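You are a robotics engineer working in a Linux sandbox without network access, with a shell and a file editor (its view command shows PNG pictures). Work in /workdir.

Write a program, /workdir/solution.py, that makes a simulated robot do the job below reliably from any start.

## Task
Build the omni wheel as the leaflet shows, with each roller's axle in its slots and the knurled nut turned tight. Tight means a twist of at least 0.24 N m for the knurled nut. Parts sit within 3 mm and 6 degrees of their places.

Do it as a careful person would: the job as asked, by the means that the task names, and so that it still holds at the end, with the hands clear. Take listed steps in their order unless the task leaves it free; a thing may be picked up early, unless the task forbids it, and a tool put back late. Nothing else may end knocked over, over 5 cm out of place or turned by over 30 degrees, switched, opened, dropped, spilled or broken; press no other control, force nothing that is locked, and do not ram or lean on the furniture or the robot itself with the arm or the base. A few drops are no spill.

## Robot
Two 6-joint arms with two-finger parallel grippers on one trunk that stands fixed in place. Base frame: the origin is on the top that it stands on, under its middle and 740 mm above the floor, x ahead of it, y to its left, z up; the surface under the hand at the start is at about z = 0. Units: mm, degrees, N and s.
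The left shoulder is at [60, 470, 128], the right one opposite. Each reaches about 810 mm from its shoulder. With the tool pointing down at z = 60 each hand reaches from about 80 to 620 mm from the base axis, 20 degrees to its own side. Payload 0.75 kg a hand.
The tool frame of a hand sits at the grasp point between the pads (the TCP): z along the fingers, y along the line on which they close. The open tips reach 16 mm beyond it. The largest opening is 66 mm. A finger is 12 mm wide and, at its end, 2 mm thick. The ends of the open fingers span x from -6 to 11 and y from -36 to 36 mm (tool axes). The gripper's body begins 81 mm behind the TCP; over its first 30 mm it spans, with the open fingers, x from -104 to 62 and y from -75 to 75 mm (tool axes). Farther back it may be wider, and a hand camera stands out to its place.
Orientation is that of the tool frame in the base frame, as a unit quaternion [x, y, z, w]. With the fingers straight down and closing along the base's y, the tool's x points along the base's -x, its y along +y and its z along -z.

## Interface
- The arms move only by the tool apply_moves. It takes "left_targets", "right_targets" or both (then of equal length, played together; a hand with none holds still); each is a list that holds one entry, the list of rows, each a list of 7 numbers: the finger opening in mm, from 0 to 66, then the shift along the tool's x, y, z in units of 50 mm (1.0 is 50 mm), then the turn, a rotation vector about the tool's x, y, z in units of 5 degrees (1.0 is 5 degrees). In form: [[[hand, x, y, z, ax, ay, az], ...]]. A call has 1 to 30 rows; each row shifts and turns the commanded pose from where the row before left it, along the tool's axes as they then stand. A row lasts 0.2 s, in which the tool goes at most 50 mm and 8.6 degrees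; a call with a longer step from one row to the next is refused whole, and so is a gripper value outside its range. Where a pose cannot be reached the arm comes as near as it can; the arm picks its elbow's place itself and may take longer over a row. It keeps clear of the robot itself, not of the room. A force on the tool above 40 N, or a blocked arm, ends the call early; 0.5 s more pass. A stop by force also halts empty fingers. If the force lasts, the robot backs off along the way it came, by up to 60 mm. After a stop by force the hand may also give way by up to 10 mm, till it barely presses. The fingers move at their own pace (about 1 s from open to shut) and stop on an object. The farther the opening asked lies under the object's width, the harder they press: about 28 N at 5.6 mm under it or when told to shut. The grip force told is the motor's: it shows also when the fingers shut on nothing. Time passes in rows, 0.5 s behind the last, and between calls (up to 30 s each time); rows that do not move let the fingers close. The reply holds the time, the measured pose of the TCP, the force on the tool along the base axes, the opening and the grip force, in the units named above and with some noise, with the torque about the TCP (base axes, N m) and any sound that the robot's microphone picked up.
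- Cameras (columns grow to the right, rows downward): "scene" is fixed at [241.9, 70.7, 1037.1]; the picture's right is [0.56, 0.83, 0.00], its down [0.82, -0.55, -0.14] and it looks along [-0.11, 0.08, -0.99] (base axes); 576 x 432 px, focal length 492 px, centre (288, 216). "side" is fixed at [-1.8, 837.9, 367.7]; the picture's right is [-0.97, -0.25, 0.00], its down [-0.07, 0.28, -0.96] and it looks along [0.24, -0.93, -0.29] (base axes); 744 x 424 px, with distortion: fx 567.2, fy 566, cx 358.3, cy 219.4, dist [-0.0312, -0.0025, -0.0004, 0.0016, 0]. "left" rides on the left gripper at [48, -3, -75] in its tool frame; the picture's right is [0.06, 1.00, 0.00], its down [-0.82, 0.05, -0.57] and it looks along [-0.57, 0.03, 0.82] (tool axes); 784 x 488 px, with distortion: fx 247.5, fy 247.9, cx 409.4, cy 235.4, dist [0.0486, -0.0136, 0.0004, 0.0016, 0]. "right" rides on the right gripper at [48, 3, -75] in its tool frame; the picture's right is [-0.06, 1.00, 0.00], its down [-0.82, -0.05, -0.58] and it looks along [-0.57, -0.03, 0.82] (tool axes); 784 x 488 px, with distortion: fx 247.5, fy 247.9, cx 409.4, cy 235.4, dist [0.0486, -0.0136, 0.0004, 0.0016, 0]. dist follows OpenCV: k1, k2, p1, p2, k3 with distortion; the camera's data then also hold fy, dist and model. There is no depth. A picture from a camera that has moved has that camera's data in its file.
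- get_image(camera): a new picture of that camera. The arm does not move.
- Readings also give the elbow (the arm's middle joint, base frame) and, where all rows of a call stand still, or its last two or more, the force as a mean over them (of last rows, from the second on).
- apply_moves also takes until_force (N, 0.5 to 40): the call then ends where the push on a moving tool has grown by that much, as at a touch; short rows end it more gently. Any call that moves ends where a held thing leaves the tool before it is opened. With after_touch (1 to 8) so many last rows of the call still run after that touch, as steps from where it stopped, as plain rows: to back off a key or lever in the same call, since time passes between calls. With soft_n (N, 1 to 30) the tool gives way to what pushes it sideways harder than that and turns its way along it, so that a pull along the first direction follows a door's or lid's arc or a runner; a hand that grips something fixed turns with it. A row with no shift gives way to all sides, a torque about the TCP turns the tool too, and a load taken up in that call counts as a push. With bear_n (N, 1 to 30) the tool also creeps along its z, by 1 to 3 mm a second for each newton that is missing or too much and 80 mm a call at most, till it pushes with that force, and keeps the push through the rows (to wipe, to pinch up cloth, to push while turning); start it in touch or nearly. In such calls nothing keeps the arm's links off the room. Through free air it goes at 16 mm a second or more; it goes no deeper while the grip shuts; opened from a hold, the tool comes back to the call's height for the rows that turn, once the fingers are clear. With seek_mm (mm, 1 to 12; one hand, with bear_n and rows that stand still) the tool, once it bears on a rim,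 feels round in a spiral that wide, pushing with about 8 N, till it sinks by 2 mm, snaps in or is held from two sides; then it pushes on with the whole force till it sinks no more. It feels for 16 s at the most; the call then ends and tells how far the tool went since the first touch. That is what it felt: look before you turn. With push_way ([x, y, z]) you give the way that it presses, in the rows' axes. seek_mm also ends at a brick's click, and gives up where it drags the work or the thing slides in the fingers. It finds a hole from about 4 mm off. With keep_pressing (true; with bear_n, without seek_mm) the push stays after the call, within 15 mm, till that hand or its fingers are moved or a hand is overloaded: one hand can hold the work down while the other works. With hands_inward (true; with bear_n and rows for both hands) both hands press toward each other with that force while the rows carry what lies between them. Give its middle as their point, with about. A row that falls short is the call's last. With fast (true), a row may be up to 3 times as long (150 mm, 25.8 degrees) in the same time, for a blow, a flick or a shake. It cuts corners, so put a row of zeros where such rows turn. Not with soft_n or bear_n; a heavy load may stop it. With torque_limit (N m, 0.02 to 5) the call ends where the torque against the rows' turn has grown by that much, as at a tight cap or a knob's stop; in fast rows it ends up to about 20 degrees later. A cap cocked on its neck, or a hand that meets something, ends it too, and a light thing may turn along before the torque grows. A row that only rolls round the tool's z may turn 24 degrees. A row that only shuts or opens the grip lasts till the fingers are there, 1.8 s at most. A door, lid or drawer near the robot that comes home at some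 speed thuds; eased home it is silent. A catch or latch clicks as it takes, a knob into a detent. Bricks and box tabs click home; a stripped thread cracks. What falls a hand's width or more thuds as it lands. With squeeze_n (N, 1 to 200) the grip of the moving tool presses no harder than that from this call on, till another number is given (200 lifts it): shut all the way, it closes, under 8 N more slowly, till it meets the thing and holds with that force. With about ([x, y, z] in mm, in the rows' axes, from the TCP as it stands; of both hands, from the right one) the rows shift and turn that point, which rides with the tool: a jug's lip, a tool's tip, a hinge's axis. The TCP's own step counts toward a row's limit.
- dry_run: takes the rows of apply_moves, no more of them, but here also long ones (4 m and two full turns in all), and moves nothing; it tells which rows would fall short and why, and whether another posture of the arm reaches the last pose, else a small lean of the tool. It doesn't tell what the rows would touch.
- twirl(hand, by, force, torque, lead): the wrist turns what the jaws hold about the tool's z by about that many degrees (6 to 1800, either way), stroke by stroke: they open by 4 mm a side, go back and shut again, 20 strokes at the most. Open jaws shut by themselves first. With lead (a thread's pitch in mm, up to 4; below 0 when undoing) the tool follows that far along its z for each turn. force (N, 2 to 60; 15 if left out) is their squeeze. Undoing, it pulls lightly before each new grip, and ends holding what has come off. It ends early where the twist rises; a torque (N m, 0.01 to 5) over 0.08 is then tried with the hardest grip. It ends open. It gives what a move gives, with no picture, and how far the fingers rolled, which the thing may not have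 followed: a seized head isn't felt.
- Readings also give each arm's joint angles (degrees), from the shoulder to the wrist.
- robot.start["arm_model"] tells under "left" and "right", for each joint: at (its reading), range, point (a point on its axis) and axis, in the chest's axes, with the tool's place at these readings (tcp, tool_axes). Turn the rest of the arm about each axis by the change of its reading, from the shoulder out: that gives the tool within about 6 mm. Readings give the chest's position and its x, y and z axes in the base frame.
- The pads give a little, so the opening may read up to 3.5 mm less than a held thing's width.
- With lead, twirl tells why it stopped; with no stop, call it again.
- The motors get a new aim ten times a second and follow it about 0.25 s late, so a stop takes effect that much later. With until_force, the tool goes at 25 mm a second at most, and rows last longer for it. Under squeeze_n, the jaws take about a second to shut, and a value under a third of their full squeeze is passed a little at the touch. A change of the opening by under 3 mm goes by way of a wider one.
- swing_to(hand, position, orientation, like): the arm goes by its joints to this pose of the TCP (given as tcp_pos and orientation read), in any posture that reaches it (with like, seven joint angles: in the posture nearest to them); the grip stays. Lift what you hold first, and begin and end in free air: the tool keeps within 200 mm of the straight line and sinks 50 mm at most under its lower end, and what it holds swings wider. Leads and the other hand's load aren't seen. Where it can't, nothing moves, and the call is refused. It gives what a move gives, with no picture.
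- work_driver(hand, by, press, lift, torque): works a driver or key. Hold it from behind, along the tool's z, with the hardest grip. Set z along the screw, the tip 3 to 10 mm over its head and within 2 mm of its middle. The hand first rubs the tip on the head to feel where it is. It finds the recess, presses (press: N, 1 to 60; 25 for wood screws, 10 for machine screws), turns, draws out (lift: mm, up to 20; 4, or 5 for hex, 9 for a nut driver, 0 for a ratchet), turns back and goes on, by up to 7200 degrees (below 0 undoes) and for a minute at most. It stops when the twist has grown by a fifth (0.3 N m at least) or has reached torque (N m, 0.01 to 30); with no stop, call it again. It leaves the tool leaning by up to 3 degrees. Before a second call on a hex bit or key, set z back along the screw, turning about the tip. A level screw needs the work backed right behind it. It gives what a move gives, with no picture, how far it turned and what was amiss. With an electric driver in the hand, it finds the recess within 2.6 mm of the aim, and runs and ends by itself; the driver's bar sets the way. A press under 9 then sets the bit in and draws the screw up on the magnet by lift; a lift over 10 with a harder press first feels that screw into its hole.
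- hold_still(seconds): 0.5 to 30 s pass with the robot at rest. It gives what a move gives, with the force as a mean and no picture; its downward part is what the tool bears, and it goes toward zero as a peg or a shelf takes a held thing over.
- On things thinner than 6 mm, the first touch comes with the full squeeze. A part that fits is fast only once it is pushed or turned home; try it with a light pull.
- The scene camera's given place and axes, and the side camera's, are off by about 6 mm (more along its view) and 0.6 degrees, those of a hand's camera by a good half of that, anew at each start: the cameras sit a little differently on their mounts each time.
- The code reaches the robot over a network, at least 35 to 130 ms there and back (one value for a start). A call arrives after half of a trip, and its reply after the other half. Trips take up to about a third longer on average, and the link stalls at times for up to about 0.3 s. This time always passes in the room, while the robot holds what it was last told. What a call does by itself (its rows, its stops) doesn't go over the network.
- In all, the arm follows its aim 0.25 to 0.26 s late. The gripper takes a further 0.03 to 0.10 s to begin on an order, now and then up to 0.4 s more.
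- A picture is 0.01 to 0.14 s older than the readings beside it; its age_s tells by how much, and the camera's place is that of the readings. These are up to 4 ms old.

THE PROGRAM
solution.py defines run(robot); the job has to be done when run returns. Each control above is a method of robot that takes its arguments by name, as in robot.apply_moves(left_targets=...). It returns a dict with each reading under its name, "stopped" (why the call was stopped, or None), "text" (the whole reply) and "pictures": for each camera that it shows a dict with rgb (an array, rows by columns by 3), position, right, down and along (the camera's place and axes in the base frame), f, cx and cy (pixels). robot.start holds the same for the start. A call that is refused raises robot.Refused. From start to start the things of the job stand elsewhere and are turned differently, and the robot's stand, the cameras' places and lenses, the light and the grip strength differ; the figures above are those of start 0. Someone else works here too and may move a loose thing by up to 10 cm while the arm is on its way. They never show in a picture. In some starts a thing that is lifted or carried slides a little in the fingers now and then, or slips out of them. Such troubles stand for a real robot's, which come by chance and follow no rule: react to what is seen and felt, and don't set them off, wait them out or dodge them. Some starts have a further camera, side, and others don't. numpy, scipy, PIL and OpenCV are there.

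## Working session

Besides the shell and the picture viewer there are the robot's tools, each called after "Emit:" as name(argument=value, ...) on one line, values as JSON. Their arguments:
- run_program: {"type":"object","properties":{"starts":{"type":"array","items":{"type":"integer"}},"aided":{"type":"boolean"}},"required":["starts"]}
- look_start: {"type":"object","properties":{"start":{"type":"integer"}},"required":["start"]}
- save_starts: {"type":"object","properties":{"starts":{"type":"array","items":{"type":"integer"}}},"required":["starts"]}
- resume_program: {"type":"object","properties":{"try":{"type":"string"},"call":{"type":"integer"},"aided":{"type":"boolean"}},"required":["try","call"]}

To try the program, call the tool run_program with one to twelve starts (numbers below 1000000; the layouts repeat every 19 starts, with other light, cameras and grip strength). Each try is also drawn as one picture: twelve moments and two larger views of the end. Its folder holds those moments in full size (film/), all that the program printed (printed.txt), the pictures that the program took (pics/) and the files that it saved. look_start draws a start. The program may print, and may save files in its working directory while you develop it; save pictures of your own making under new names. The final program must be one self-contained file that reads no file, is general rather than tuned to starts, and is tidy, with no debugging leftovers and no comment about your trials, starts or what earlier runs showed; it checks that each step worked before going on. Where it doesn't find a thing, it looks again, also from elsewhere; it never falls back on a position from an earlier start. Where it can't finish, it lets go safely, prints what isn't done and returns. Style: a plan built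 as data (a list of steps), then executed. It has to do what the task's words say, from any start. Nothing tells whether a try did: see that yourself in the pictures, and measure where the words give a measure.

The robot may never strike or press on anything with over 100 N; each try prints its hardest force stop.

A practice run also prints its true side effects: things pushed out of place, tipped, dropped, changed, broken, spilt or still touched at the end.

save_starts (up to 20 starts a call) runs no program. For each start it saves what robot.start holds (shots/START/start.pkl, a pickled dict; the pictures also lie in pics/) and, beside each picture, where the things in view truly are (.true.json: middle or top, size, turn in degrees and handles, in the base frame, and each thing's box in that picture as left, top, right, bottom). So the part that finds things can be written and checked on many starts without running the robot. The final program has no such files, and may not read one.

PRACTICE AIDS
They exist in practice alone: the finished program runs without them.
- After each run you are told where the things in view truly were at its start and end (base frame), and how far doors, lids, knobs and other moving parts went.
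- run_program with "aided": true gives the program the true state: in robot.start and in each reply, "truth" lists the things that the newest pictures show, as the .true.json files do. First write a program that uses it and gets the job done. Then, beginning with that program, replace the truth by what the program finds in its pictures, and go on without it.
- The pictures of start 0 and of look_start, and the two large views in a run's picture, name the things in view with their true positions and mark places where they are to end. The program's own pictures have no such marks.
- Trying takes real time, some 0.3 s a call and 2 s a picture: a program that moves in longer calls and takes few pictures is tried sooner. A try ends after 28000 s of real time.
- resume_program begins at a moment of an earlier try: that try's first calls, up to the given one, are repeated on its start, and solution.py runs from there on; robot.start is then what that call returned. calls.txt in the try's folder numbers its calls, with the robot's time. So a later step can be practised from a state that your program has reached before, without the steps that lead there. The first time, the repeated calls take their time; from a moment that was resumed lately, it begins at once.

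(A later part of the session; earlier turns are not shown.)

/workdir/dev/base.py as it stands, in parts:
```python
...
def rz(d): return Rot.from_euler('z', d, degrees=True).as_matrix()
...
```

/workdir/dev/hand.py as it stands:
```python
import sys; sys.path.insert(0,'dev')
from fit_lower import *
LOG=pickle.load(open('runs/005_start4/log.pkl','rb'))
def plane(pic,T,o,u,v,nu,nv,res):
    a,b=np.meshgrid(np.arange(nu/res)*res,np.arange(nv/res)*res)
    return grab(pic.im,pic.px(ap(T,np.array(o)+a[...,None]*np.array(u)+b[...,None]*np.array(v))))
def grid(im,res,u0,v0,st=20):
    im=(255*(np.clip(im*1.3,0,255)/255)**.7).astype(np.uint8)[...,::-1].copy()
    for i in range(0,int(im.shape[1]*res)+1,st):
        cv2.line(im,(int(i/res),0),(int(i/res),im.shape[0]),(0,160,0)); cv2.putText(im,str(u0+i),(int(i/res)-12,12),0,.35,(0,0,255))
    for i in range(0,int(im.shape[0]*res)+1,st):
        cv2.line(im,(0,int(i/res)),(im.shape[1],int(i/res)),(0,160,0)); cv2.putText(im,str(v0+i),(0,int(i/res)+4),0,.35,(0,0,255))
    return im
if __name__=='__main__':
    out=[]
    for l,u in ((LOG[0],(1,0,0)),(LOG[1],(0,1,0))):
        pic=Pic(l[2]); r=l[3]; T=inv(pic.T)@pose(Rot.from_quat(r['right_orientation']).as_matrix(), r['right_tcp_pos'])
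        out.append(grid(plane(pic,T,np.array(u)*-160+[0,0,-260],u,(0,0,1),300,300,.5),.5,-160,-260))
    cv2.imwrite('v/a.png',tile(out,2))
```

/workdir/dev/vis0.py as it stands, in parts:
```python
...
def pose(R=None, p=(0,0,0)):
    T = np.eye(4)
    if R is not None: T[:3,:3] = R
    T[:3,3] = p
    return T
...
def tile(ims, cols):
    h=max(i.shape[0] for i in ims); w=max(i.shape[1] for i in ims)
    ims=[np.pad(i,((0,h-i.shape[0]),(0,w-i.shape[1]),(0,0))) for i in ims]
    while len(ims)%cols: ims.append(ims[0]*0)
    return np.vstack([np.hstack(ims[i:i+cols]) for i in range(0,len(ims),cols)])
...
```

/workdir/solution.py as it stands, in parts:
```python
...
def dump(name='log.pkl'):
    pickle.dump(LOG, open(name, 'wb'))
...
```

View /workdir/v/a.png

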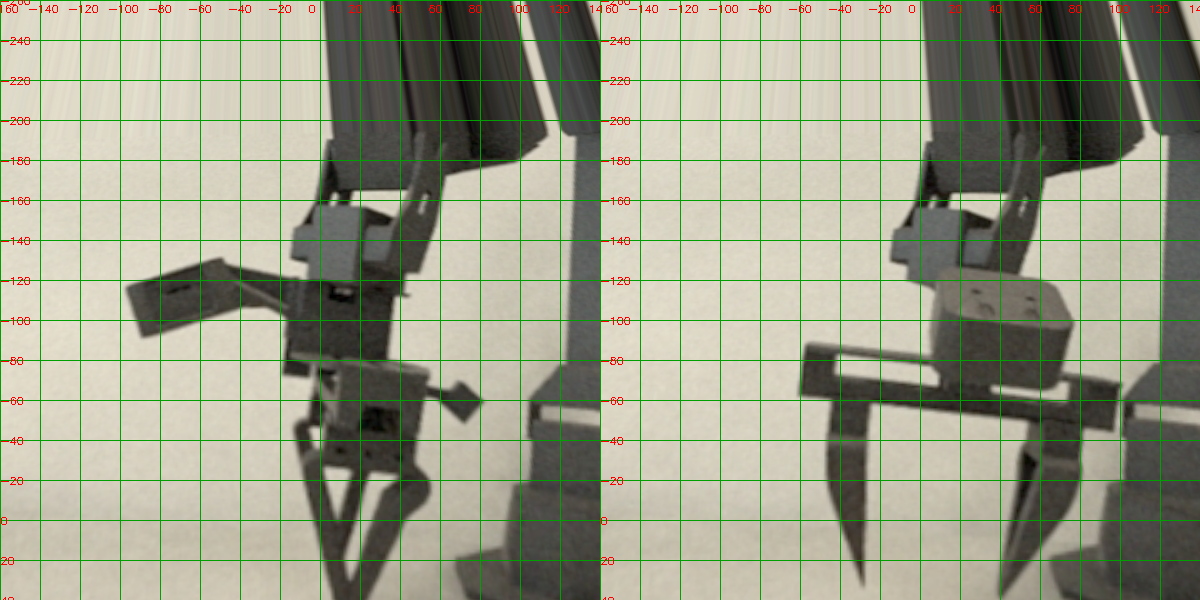

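View /workdir/v/b.png

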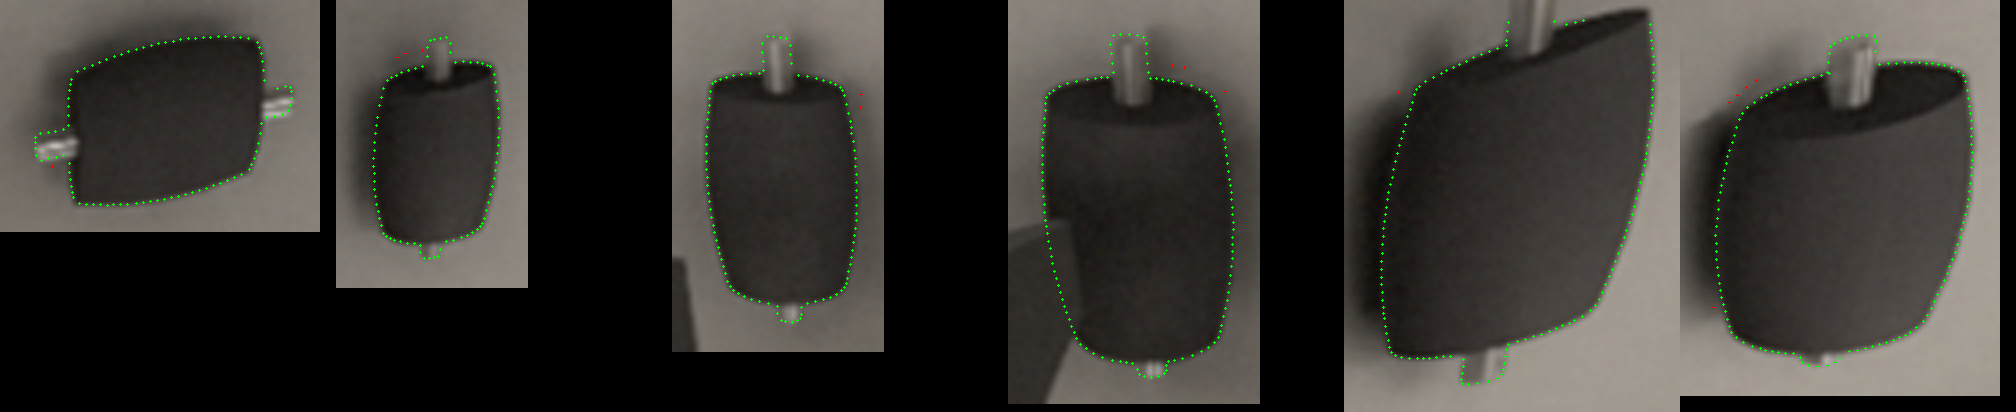

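```bash
cd /workdir
cat > dev/leaf.py <<'EOF'
import sys, json, glob; sys.path.insert(0,'dev')
from hand import *
def truth(st):
    th={}
    for f in glob.glob(f'shots/{st}/pics/*.true.json'):
        for t in json.load(open(f))['things']: th[(t['name'],tuple(t['centre']))]=t
    return list(th.values())
if __name__=='__main__':
    out=[]
    for st,cam in ((1,'scene'),(15,'scene'),(10,'scene'),(5,'scene'),(0,'side'),(7,'side')):
        pic=Pic(pickle.load(open(f'shots/{st}/start.pkl','rb'))['pictures'][cam]); t=[t for t in truth(st) if t['name']=='leaflet'][0]
        T=inv(pic.T)@pose(rz(t['yaw']),[*t['centre'][:2],0]); a=np.radians(28); u=np.array([0,np.sin(a),np.cos(a)])
        out.append(grid(plane(pic,T,np.array([-240,-96,0])+u*330,(1,0,0),-u,480,360,.8),.8,-240,-330,30))
    cv2.imwrite('v/a.png',tile(out,3))
EOF
python3 dev/leaf.py
```

```text
(no output)
```

View /workdir/v/a.png

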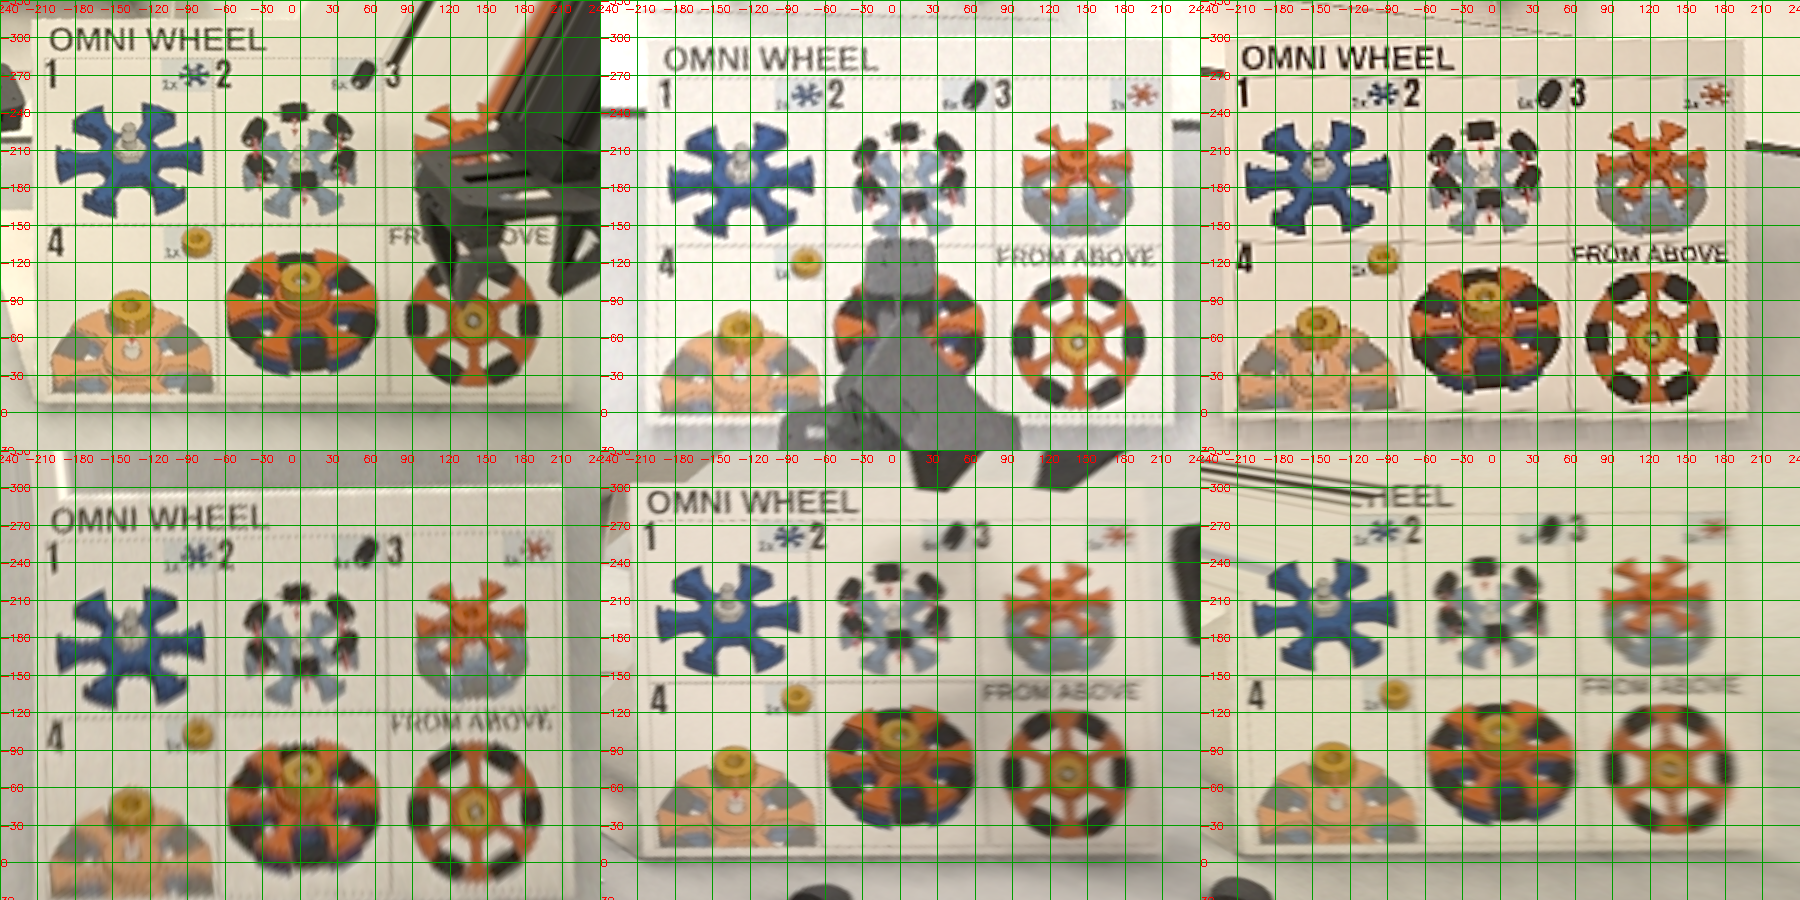

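```bash
cd /workdir; mkdir -p src
cat > src/a_geometry.py <<'EOF'
"""Builds the omni wheel of the leaflet: lower hub, six rollers, upper hub, knurled nut.

The arms' readings are some millimetres and degrees off, so every part is placed by sight:
shape models are fitted to the hand cameras' pictures, which gives each part's pose relative
to the fingers.  Lengths are in mm, angles in degrees, poses are 4 x 4 matrices.
"""
import math

import cv2
import numpy as np
from scipy.spatial.transform import Rotation

# ---------------------------------------------------------------------------- poses

UP = np.array([0.0, 0.0, 1.0])
DOWN = np.diag([-1.0, 1.0, -1.0])


def rx(deg):
    c, s = math.cos(math.radians(deg)), math.sin(math.radians(deg))
    return np.array([[1, 0, 0], [0, c, -s], [0, s, c]])


def ry(deg):
    c, s = math.cos(math.radians(deg)), math.sin(math.radians(deg))
    return np.array([[c, 0, s], [0, 1, 0], [-s, 0, c]])


def rz(deg):
    c, s = math.cos(math.radians(deg)), math.sin(math.radians(deg))
    return np.array([[c, -s, 0], [s, c, 0], [0, 0, 1]])


def pose(turn=None, place=(0, 0, 0)):
    T = np.eye(4)
    if turn is not None:
        T[:3, :3] = turn
    T[:3, 3] = place
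    return T


def shift(x=0.0, y=0.0, z=0.0):
    return pose(None, (x, y, z))


def inv(T):
    return pose(T[:3, :3].T, -T[:3, :3].T @ T[:3, 3])


def carry(T, points):
    return np.asarray(points) @ T[:3, :3].T + T[:3, 3]


def from_six(v):
    """Pose from a shift and a rotation vector."""
    return pose(Rotation.from_rotvec(v[3:6], degrees=True).as_matrix(), v[:3])


def to_six(T):
    return np.r_[T[:3, 3], Rotation.from_matrix(T[:3, :3]).as_rotvec(degrees=True)]


def norm(v):
    return float(np.linalg.norm(v))


def wrap(deg, period=360.0):
    return (deg + period / 2) % period - period / 2


def heading(T):
    return math.degrees(math.atan2(T[1, 0], T[0, 0]))


def tilt(T):
    return math.degrees(math.acos(min(1.0, abs(T[2, 2]))))


def flat(T, z=0.0):
    """The pose laid level at height z."""
    return pose(rz(heading(T)), (T[0, 3], T[1, 3], z))


def apart(A, B):
    """Distance between two poses as seen from above."""
    return norm(A[:2, 3] - B[:2, 3])


def ramp(values, low, high):
    return np.clip((values - low) / (high - low), 0, 1).astype(np.float32)


# ---------------------------------------------------------------------------- kinematics

SIGN = {"left": -1.0, "right": 1.0}
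UPPER_ARM, ELBOW_CRANK = math.hypot(60, 300), math.degrees(math.atan2(60, 300))
FOREARM, HAND = 300.0, 199.8
JOINT_LOW = np.array([-165.0, -100.0, 24.0, -70.0, 14.0, -168.0])
JOINT_HIGH = np.array([165.0, 66.0, 173.0, 70.0, 122.0, 168.0])


def shoulder(side):
    return np.array([60.0, -470.0 * SIGN[side], 128.0])


def chain(side, q):
    """Elbow, wrist and tool pose for six joint angles."""
    s = SIGN[side]
    swing = rz(s * q[0])
    elbow = shoulder(side) + swing @ ry(q[1] + ELBOW_CRANK)[:, 2] * UPPER_ARM
    fore = swing @ ry(q[1] + q[2])
    wrist = elbow + fore[:, 2] * FOREARM
    turn = fore @ rz(s * q[3]) @ ry(q[4]) @ rz(s * q[5])
    return elbow, wrist, pose(turn, wrist + turn[:, 2] * HAND)


def forward(side, q):
    return chain(side, q)[2]


def inverse(side, T):
    """Joint angles (elbow up) for a tool pose; beyond reach the arm comes out stretched."""
    s = SIGN[side]
    w = T[:3, 3] - T[:3, 2] * HAND - shoulder(side)
    swing = math.degrees(math.atan2(w[1], w[0]))
    c = float(np.clip((w @ w - UPPER_ARM ** 2 - FOREARM ** 2) / (2 * UPPER_ARM * FOREARM), -1, 1))
    bend = math.acos(c)
    lean = math.atan2(math.hypot(w[0], w[1]), w[2]) - math.atan2(FOREARM * math.sin(bend), UPPER_ARM + FOREARM * c)
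    lift, elbow = math.degrees(lean) - ELBOW_CRANK, math.degrees(bend) + ELBOW_CRANK
    M = (rz(swing) @ ry(lift + elbow)).T @ T[:3, :3]
    wrist = np.degrees([s * math.atan2(M[1, 2], M[0, 2]), math.acos(np.clip(M[2, 2], -1, 1)),
                        s * math.atan2(M[2, 1], -M[2, 0])])
    return np.r_[s * swing, lift, elbow, wrist]


EOF
cat > src/b_vision.py <<'EOF'
# ---------------------------------------------------------------------------- pictures

def sample(image, uv):
    uv = np.asarray(uv, np.float32)
    return cv2.remap(image, uv[..., 0], uv[..., 1], cv2.INTER_LINEAR, borderMode=cv2.BORDER_REPLICATE)


def opened(mask, size):
    return cv2.morphologyEx(mask.astype(np.uint8), cv2.MORPH_OPEN, np.ones((size, size), np.uint8))


class Picture:
    """A picture with its lens, its camera's pose and a map for each colour of the job."""

    def __init__(self, data, camera=None):
        self.image = data["rgb"].astype(np.float32)
        self.size = np.array(self.image.shape[1::-1])
        self.focal = np.array([data["f"], data.get("fy", data["f"])])
        self.centre = np.array([data["cx"], data["cy"]])
        self.lens = np.array(data.get("dist", np.zeros(5)), float)
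        if camera is None:
            axes = np.array([data["right"], data["down"], data["along"]]).T
            camera = pose(Rotation.from_matrix(axes).as_matrix(), data["position"])
        self.camera = camera
        smooth = cv2.GaussianBlur(self.image, (0, 0), 0.7)
        pixels = smooth[::4, ::4].reshape(-1, 3)
        level = pixels.mean(1)
        grey = (level > 0.55 * np.percentile(level, 90)) & (np.ptp(pixels, axis=1) < 0.3 * level)
        balanced = smooth / np.median(pixels[grey] if grey.any() else pixels + 1, 0)
        red, green, blue = np.log(balanced + 0.05).transpose(2, 0, 1)
        self.light = balanced.max(2)
        colour = ramp(np.abs(blue - red), 0.2, 0.5)
        warm, yellow = ramp(red - blue, 0.25, 0.75), ramp((green - blue) - 1.15 * (red - green), -0.1, 0.2)
        self.maps = {"blue": ramp(blue - red, 0.08, 0.38), "orange": warm * (1 - yellow), "yellow": warm * yellow,
                     "black": ramp(self.light, 0.68, 0.48) * (1 - colour)}
        self.blackness = (-2.0 * np.log(self.light + 0.05) - colour).astype(np.float32)

    def pixel(self, points):
        """Pixels of points given in the camera's frame."""
        depth = np.maximum(points[..., 2], 1.0)
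        x, y = points[..., 0] / depth, points[..., 1] / depth
        r2 = x * x + y * y
        k1, k2, p1, p2, k3 = self.lens
        r = np.minimum(r2, 4.0)
        gain = 1 + r * (k1 + r * (k2 + r * k3))
        return np.stack([x * gain + 2 * p1 * x * y + p2 * (r2 + 2 * x * x),
                         y * gain + 2 * p2 * x * y + p1 * (r2 + 2 * y * y)], -1) * self.focal + self.centre

    def project(self, points):
        """Pixels of points in the room, and whether each lies in the picture."""
        local = carry(inv(self.camera), points)
        uv = self.pixel(local)
        return uv, (uv >= 0).all(-1) & (uv <= self.size - 1).all(-1) & (local[..., 2] > 5)

    def on_level(self, uv, z):
        """Where the rays of pixels meet the height z."""
        K = np.array([[self.focal[0], 0, self.centre[0]], [0, self.focal[1], self.centre[1]], [0, 0, 1]])
        xy = cv2.undistortPoints(np.asarray(uv, float).reshape(-1, 1, 2), K, self.lens).reshape(-1, 2)
        rays = np.c_[xy, np.ones(len(xy))] @ self.camera[:3, :3].T
        eye = self.camera[:3, 3]
        return eye + rays * ((z - eye[2]) / np.minimum(rays[:, 2:], -1e-3))

    def black_things(self):
        """Pixels taken by fingers, arms and rollers, with a margin."""
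        return cv2.dilate(opened((self.maps["black"] > 0.5) & (self.light < 0.5), 5), np.ones((5, 5), np.uint8))


# ---------------------------------------------------------------------------- shapes

class Loft:
    """A solid spanned by rings of equally many corners, each running counter-clockwise."""

    def __init__(self, rings):
        self.corners = V = np.asarray(rings, float)
        W = np.roll(V, -1, 1)
        self.normals = np.cross(W[1:] - V[:-1], V[1:] - W[:-1])
        self.middles = (V[1:] + V[:-1] + W[1:] + W[:-1]) / 4
        self.caps = [-np.cross(V[0], W[0]).sum(0), np.cross(V[-1], W[-1]).sum(0)]

    def moved(self, T):
        return Loft(carry(T, self.corners))

    def facing(self, eye):
        return np.einsum("ijk,ijk->ij", self.normals, eye - self.middles) > 0

    def rim(self, eye):
        """Both ends of the edges that part faces turned to the eye from faces turned away."""
        V, front = self.corners, self.facing(eye)
        count = V.shape[1]
        caps = [np.full(count, normal @ (eye - V[i, 0]) > 0) for normal, i in zip(self.caps, (0, -1))]
        bands = np.vstack([caps[0], front, caps[1]])
        i, j = np.nonzero(bands[1:] != bands[:-1])
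        k, m = np.nonzero(front != np.roll(front, 1, 1))
        a, b = np.vstack([V[i, j], V[k + 1, m]]), np.vstack([V[i, (j + 1) % count], V[k, m]])
        keep = np.r_[bands[1:][i, j], front[k, m]][:, None]
        return np.where(keep, a, b), np.where(keep, b, a)

    def paint(self, picture, T, mask):
        uv = np.round(np.clip(picture.pixel(carry(T, self.corners)), -3000, 3000) * 16).astype(np.int32)
        nxt = np.roll(uv, -1, 1)
        for quad in np.stack([uv[:-1], nxt[:-1], nxt[1:], uv[1:]], 2)[self.facing(inv(T)[:3, 3])]:
            cv2.fillConvexPoly(mask, quad, 1, cv2.LINE_8, 4)
        for cap in (uv[0], uv[-1]):
            cv2.fillPoly(mask, [cap], 1, cv2.LINE_8, 4)


def ring(xy, z):
    return np.c_[xy, np.full(len(xy), z)]


def prism(xy, low, high):
    return Loft([ring(xy, low), ring(xy, high)])


def circle(radius, count=36, start=0.0):
    angles = np.radians(start + np.arange(count) * 360.0 / count)
    return radius * np.c_[np.cos(angles), np.sin(angles)]


def star(half_gap):
    """Outline of a hub from one side of the gap that opens along +x."""
    half = np.array(half_gap, float)
    start = math.asin(half[-1, 1] / HUB_RADIUS)
    angles = np.linspace(start, math.pi / 3 - start, 6)
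    sector = np.vstack([half[::-1] * [1, -1], half, HUB_RADIUS * np.c_[np.cos(angles), np.sin(angles)]])
    return np.vstack([sector @ rz(60 * k)[:2, :2].T for k in range(6)])


class Shape:
    """The solids whose outline is fitted, further ones that only hide it, and its colour."""

    def __init__(self, colour, solids, others=()):
        self.colour, self.solids, self.others = colour, list(solids), list(others)

    def mask(self, picture, T):
        """Pixels covered by the shape at the pose T in the camera's frame."""
        mask = np.zeros(picture.size[::-1], np.uint8)
        for solid in self.solids + self.others:
            solid.paint(picture, T, mask)
        return mask


HUB_RADIUS, HUB_TOP, BOLT_TOP = 61.0, 15.0, 46.0
SLOT_RADIUS, AXLE_HEIGHT = 52.0, 12.0
ROLLER_RADIUS, BOSS_RADIUS, BOSS_TOP, NUT_RADIUS, NUT_HEIGHT = 11.5, 22.0, 19.5, 17.0, 15.0
GAP = [(25.0, 8.52), (38.5, 15.83)]
SLOT = [(49.6, 15.83), (49.6, 22.7), (54.4, 22.7), (54.4, 15.83)]
ALONG_X = pose(np.array([[0.0, 0, 1], [1, 0, 0], [0, 1, 0]]))

LOWER_HUB = Shape("blue", [prism(star(GAP), 0, 10), prism(star(GAP + SLOT), 10, 14.6)],
                  [prism(circle(14, 6, 30), 14, 23), prism(circle(6.3, 16), 23, BOLT_TOP)])
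UPPER_HUB = Shape("orange", [prism(star(GAP), 0, 8.0), prism(circle(BOSS_RADIUS, 48), 8.0, 18.8)])
NUT = Shape("yellow", [prism(circle(NUT_RADIUS, 48), 0, NUT_HEIGHT)])
ROLLER = Shape("black", [Loft([ring(circle(ROLLER_RADIUS - 1.8 * t * t, 40), 15 * t)
                               for t in np.linspace(-1, 1, 7)]).moved(ALONG_X)],
               [prism(circle(2.4, 12), -22, 22).moved(ALONG_X)])
TIP = 16.0


def fingers(opening):
    """The fingers in the tool's frame; only their ends have a true outline."""
    sections = {TIP: [(-1.93, 0), (8, 0), (8, 1.67), (-1.93, 1.67)],
                -20: [(-14.7, 3.46), (12, 3.46), (15.22, 17.24), (-6.7, 17.24)],
                -50: [(-26, 5), (30, 5), (30, 36), (-26, 36)]}
    ends, roots = [], []
    for side in (1, -1):
        rings = {z: ring((np.array(xy) + [0, opening / 2])[::side] * [1, side], z) for z, xy in sections.items()}
        ends.append(Loft([rings[-20], rings[TIP]]))
        roots.append(Loft([rings[-50], rings[-20]]))
    return Shape("black", ends, roots)


# ---------------------------------------------------------------------------- fitting shapes to pictures

def outline(picture, T, shape, hidden=None, spacing=2.5):
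    """Points of the shape's visible outline, with their pixels and outward directions."""
    a, b = (np.vstack(part) for part in zip(*(solid.rim(inv(T)[:3, 3]) for solid in shape.solids)))
    length = np.linalg.norm(picture.pixel(carry(T, a)) - picture.pixel(carry(T, b)), axis=1)
    ends = np.cumsum(np.minimum(length, 150.0))
    marks = np.arange(spacing / 2, ends[-1], spacing)
    edge = np.searchsorted(ends, marks)
    points = b[edge] + (a - b)[edge] * ((ends[edge] - marks) / np.minimum(length[edge], 150.0))[:, None]
    uv = picture.pixel(carry(T, points))
    along = picture.pixel(carry(T, points + 0.01 * (b - a)[edge])) - uv
    out = along[:, ::-1] * [-1, 1] / (np.linalg.norm(along, axis=1, keepdims=True) + 1e-12)

    def covered(mask, distance):
        at = np.clip(np.round(uv + distance * out).astype(int), 0, picture.size - 1)
        return mask[at[:, 1], at[:, 0]] > 0

    own = shape.mask(picture, T)
    keep = (uv > 4).all(1) & (uv < picture.size - 5).all(1) & ~covered(own, 1.8) & ~covered(own, 3.5)
    if hidden is not None:
        keep &= ~(covered(hidden, -2.5) | covered(hidden, 0) | covered(hidden, 2.5))
    return points[keep], uv[keep], out[keep]


def find_edges(picture, colour, uv, out, reach):
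    """How far along each direction the colour ends, and whether it was seen to end."""
    steps = np.arange(-reach - 3, reach + 3.01, 0.5)
    grid = uv[:, None] + steps[None, :, None] * out[:, None]
    across = (out[:, ::-1] * [-1, 1])[:, None]
    rgb = sum(sample(picture.image, grid + k * across) for k in (-1, 0, 1)) / 3
    slope = np.pad(np.linalg.norm(rgb[:, 2:] - rgb[:, :-2], axis=2), ((0, 0), (1, 1)))
    inside = sample(picture.maps[colour], grid)
    level = sample(picture.blackness, grid) if colour == "black" else inside
    drop = np.pad(np.minimum(level[:, :-8] - level[:, 8:], 1) * (inside[:, :-8] > 0.45), ((0, 0), (4, 4)))
    peak = (slope >= np.roll(slope, 1, 1)) & (slope > np.roll(slope, -1, 1)) & (drop > 0.4)
    score = peak * drop * np.sqrt(np.minimum(slope, 25)) * np.exp(-0.5 * (steps / (0.8 * reach)) ** 2)
    rows, best = np.arange(len(uv)), score.argmax(1).clip(1, len(steps) - 2)
    before, top, after = (slope[rows, best + k] for k in (-1, 0, 1))
    return steps[best] + 0.25 * (before - after) / np.minimum(before - 2 * top + after, -1e-6), score[rows, best] > 0


class Fit:
    """A shape's pose in the room; how many outline points agree, what share they are, how sure the pose is."""

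    def __init__(self, T, count=0, share=0.0, spread=None):
        self.pose, self.count, self.share = T, count, share
        self.spread = np.full(6, np.inf) if spread is None else spread

    def good(self, count, share):
        return self.count >= count and self.share >= share


def fit_shape(picture, shape, guess, doubt, reaches=(10, 7, 4, 3, 2), hidden=None, prior=None):
    """Moves the shape from the guess till its outline lies on the picture's edges.

    doubt: how far the shape may lie from the prior (else the guess), along and about its own axes.
    """
    T = inv(picture.camera) @ guess
    anchor = inv(inv(picture.camera) @ (guess if prior is None else prior))
    stiffness = 1 / np.asarray(doubt, float) ** 2
    for reach in reaches:
        points, uv, out = outline(picture, T, shape, hidden)
        total = len(points)
        if total < 8:
            return Fit(guess)
        offset, seen = find_edges(picture, shape.colour, uv, out, reach)
        if seen.sum() < 8:
            return Fit(guess)
        points, edges, out = points[seen], (uv + out * offset[:, None])[seen], out[seen]
        noise = max(reach / 5, 0.4)
        for _ in range(4):
            uv = picture.pixel(carry(T, points))
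            miss = ((edges - uv) * out).sum(1)
            J = np.stack([((picture.pixel(carry(T @ probe, points)) - uv) * out).sum(1) for probe in PROBES], 1) * 100
            weight = 1 / (noise * (1 + (miss / (1.5 * noise)) ** 2)) ** 2
            H = J.T @ (J * weight[:, None]) + np.diag(stiffness)
            T = T @ from_six(np.linalg.solve(H, J.T @ (weight * miss) - stiffness * to_six(anchor @ T)))
    count = int((np.abs(miss) < 0.9).sum())
    return Fit(picture.camera @ T, count, count / total, np.sqrt(np.diag(np.linalg.inv(H))))


PROBES = [from_six(0.01 * axis) for axis in np.eye(6)]


def best_guess(picture, shape, guess, others, hidden=None):
    """Of the poses `others`, all near the guess, the one whose outline best parts the colour from the rest."""
    points, _, out = outline(picture, inv(picture.camera) @ guess, shape, hidden, 4.0)
    if not len(points):
        return guess
    uv = picture.project(np.stack([carry(T, points) for T in others]))[0]
    colour = picture.maps[shape.colour]
    return others[int((sample(colour, uv - 2.5 * out) - sample(colour, uv + 2.5 * out)).sum(1).argmax())]


def match_hub(picture, colour, z, middle, reach, blind=None):
    """Level pose and score (1 at best) of the hub outline that fits the colour best within reach of middle."""
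    cell, half = 2.0, 35
    span = np.arange(-half - int(reach / cell), half + int(reach / cell) + 1) * cell
    x, y = np.meshgrid(middle[0] + span, middle[1] + span)
    floor = np.stack([x, y, np.full_like(x, z)], -1)
    uv, seen = picture.project(floor)
    if blind is not None:
        seen &= ~blind(floor)
    top = sample(picture.maps[colour], uv) * seen
    rest = (1 - top) * (1 - 0.7 * sample(picture.maps["black"], uv)) * seen
    best = (-np.inf, None)
    for yaw in range(0, 60, 4):
        inner = np.zeros((2 * half + 1,) * 2, np.uint8)
        cv2.fillPoly(inner, [np.round((star(GAP) @ rz(yaw)[:2, :2].T / cell + half) * 16).astype(np.int32)], 1, 8, 4)
        outer = cv2.circle(np.zeros_like(inner), (half, half), half, 1, -1) > cv2.dilate(inner, np.ones((3, 3)))
        score = (cv2.matchTemplate((top - 0.5 * rest).astype(np.float32), inner.astype(np.float32), cv2.TM_CCORR)
                 - cv2.matchTemplate(top.astype(np.float32), outer.astype(np.float32), cv2.TM_CCORR)) / inner.sum()
        _, value, _, (i, j) = cv2.minMaxLoc(score)
        if value > best[0]:
            best = (value, pose(rz(yaw), (x[j + half, i + half], y[j + half, i + half], 0)))
    return best[1], best[0]


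EOF
cat > src/c_arm.py <<'EOF'
# ---------------------------------------------------------------------------- one arm

MOUNT = {"left": from_six([48.0, -3.1, -74.7, -28.1, -26.45, 83.6]),
         "right": from_six([48.0, 2.7, -74.0, -26.85, -28.53, 90.19])}
WIDE = 66.0


class Setback(Exception):
    """A step did not go as meant."""


class Arm:
    """One arm with its hand camera.

    Poses given to it are true ones: the errors of the joints' readings (`offsets`) and of the
    camera's mount are learnt from pictures.  Friction holds each joint until its command leads
    it by some angle; these angles (`leads`, for either way) are learnt from the moves.
    """

    def __init__(self, robot, side):
        self.robot, self.side = robot, side
        self.mount = MOUNT[side]
        self.offsets = np.zeros(6)
        self.leads = {1: np.array([0.18, 0.35, 0.45, 0.3, 0.15, 0.2]),
                      -1: np.array([-0.18, -2.0, -0.25, -0.3, -0.4, -0.2])}
        self.read(robot.start)
        self.restart()
        self.grip = min(self.opening, WIDE)

    def read(self, reply):
        """Takes the readings; the TCP's reading refines the coarser ones of the joints."""
        self.reply = reply
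        self.told = pose(Rotation.from_quat(reply[self.side + "_orientation"]).as_matrix(),
                         reply[self.side + "_tcp_pos"])
        q = np.delete(np.array(reply[self.side + "_joint angles"], float), 2)
        place = forward(self.side, q)[:3, 3]
        J = np.stack([forward(self.side, q + 0.01 * e)[:3, 3] - place for e in np.eye(6)], 1) * 100
        self.q = q + np.linalg.pinv(J) @ (self.told[:3, 3] - place)
        self.opening = reply[self.side + "_opening"]
        self.force = np.array(reply[self.side + "_ft_force"], float)
        self.torque = np.array(reply[self.side + "_ft_torque"], float)

    def restart(self):
        """After a stop the robot takes the measured pose as the commanded one."""
        self.command = self.told
        self.aim = self.q.copy()

    @property
    def pose(self):
        return forward(self.side, self.q + self.offsets)

    def joints(self, T):
        return inverse(self.side, T) - self.offsets

    def look(self):
        data = self.robot.get_image(camera=self.side)["pictures"][self.side]
        return Picture(data, self.pose @ self.mount)

    def rows(self, aims):
        """Rows that lead the commanded pose through these joint angles."""
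        rows = []
        for aim in aims:
            target = forward(self.side, aim)
            whole = to_six(inv(self.command) @ target)
            parts = max(1, math.ceil(norm(whole[:3]) / 48), math.ceil(norm(whole[3:]) / 8.4))
            start = self.command
            for k in range(1, parts + 1):
                T = start @ from_six(whole * k / parts)
                step = to_six(inv(self.command) @ T)
                rows.append([float(self.grip)] + (step[:3] / 50).tolist() + (step[3:] / 5).tolist())
                self.command = T
            self.aim = np.array(aim)
        return rows

    def play(self, rows, **options):
        """Sends rows; returns why they were stopped, if they were."""
        for i in range(0, len(rows), 30):
            self.read(self.robot.apply_moves(**{self.side + "_targets": [rows[i:i + 30]]}, **options))
            if self.reply["stopped"]:
                self.restart()
                return self.reply["stopped"]
        return None

    def still(self, count=1):
        return [[float(self.grip)] + [0.0] * 6 for _ in range(count)]

    def set_grip(self, opening, **options):
        self.grip = opening
        return self.play(self.still(), **options)

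    def follow(self, path, **options):
        """Moves through joint angles, one to a row, leading each joint by its friction."""
        path = np.vstack([self.q, path])
        lead, aims = self.aim - self.q, []
        for i in range(1, len(path)):
            ahead = path[min(i + 2, len(path) - 1) if len(path) > 8 else -1] - path[i - 1]
            way = np.where(np.abs(ahead) > RESTING, np.sign(ahead), 0)
            middle, play = (self.leads[1] + self.leads[-1]) / 2, (self.leads[1] - self.leads[-1]) / 2
            wanted = np.where(way == 0, np.clip(lead, middle - 0.6 * play, middle + 0.6 * play), middle + way * play)
            if i == 1 and np.abs(wanted - lead).max() > 0.5:
                aims += [path[0] + lead + (wanted - lead) * part for part in (0.6, 0.9)]
            lead = wanted
            aims.append(path[i] + lead)
        stopped = self.play(self.rows(aims), **options)
        return stopped, path[-1] - path[max(0, len(path) - 5)], self.q - path[0]

    def glide(self, target, step=2.0, **options):
        """A straight move in free air, which also refines the friction's angles."""
        start = self.pose
        whole = to_six(inv(start) @ target)
        count = max(2, math.ceil(norm(whole[:3]) / step), math.ceil(norm(whole[3:]) / min(step, 8.0)))
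        path = [self.joints(start @ from_six(whole * k / count)) for k in range(1, count + 1)]
        stopped, last, gone = self.follow(path, **options)
        if not stopped and step <= 10:
            for j in np.nonzero(np.abs(last) > RESTING)[0]:
                way = int(np.sign(last[j]))
                self.leads[way][j] += 0.7 * np.clip(path[-1][j] - self.q[j], -0.6, 0.6)
        return stopped

    def settle(self, target, within=0.4, tries=6):
        """Small moves till the TCP is at the target as seen from above, and about at its height."""
        for _ in range(tries):
            miss = to_six(inv(self.pose) @ target)
            if norm(miss[:2]) < within and abs(miss[2]) < 3 * within and norm(miss[3:]) < 1.5 * within + 0.2:
                return True
            if self.glide(target, 1.5):
                break
        return False

    def calibrate_mount(self, pictures):
        """Finds how the camera sits from the fingers' ends in (picture, opening) pairs taken at one pose."""
        tool, found = self.pose, []
        for picture, opening in pictures:
            shape = fingers(opening)
            roots = Shape("black", shape.others).mask(picture, inv(self.mount))
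            roots = cv2.dilate(roots, np.ones((25, 25), np.uint8))
            view = self.mount[:3, :3]
            others = [tool @ pose(None, view @ (x, y, z)) for z in np.arange(-12, 12.1, 3)
                      for x in np.arange(-8, 8.1, 1) for y in np.arange(-8, 8.1, 1)]
            guess = best_guess(picture, shape, tool, others, roots)
            found.append(fit_shape(picture, shape, guess, (4, 4, 5, 0.3, 0.3, 0.3), (6, 4, 3, 2), roots, tool))
        return found


RESTING = np.array([0.03, 0.06, 0.05, 0.07, 0.07, 0.15])


EOF
cat > build.py <<'EOF'
import sys, glob
parts = sorted(glob.glob('src/*.py'))
extra = sys.argv[1:]
if extra and extra[0].startswith('upto='):
    parts = [p for p in parts if p[4] <= extra[0][5]]; extra = extra[1:]
text = ''.join(open(p).read() for p in parts + extra)
open('solution.py', 'w').write(text.rstrip('\n') + '\n')
open('dev/lib.py', 'w').write(''.join(open(p).read() for p in sorted(glob.glob('src/*.py'))))
EOF
cat > dev/t_calib.py <<'EOF'
import pickle
np.set_printoptions(precision=2, suppress=True, linewidth=170)
def run(robot):
    th = {}
    for t in robot.start['truth']: th.setdefault(t['name'], t)
    LOG = []
    L, R = Arm(robot, 'left'), Arm(robot, 'right')
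    def snap(A, tag):
        r = robot.get_image(camera=A.side); LOG.append((tag, A.side, r['pictures'][A.side], A.q.copy(), A.opening, A.told))
    def park(A): A.glide(pose(DOWN, (230, -SIGN[A.side]*330, 220)), 40)
    park(L); park(R)
    for A in (L, R):
        s = SIGN[A.side]
        A.glide(pose(DOWN, (220, -s*120, 160)), 40)
        snap(A, 'finger'); A.set_grip(24); snap(A, 'finger'); A.set_grip(66)
        for name in ('lower hub', 'upper hub'):
            c = np.array(th[name]['centre'], float)
            for yaw, h, ti in ((s*10, 130, 0), (s*70, 130, 0), (s*130, 130, 0), (s*70, 75, 0), (s*70, 100, -20)):
                T = pose(rz(yaw) @ DOWN @ ry(ti), (c[0], c[1], h))
                q = A.joints(T)
                if (q < JOINT_LOW).any() or (q > JOINT_HIGH).any() or c[0] < 140: continue
                A.glide(T @ shift(z=-15), 40); A.glide(T, 4)
                e0 = to_six(inv(T) @ A.pose)
                t0 = A.reply['t']; ok = A.settle(T)
                print(A.side, name, yaw, h, e0, ok, round((A.reply['t']-t0)), to_six(inv(T) @ A.pose)[:3], A.leads[1], A.leads[-1])
                snap(A, name)
            A.glide(pose(rz(s*40) @ DOWN, (220, -s*120, 160)), 40)
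        park(A)
    pickle.dump((th, LOG), open('log.pkl', 'wb'))
EOF
python3 build.py dev/t_calib.py; python3 -c "import solution"
```

```text
(no output)
```

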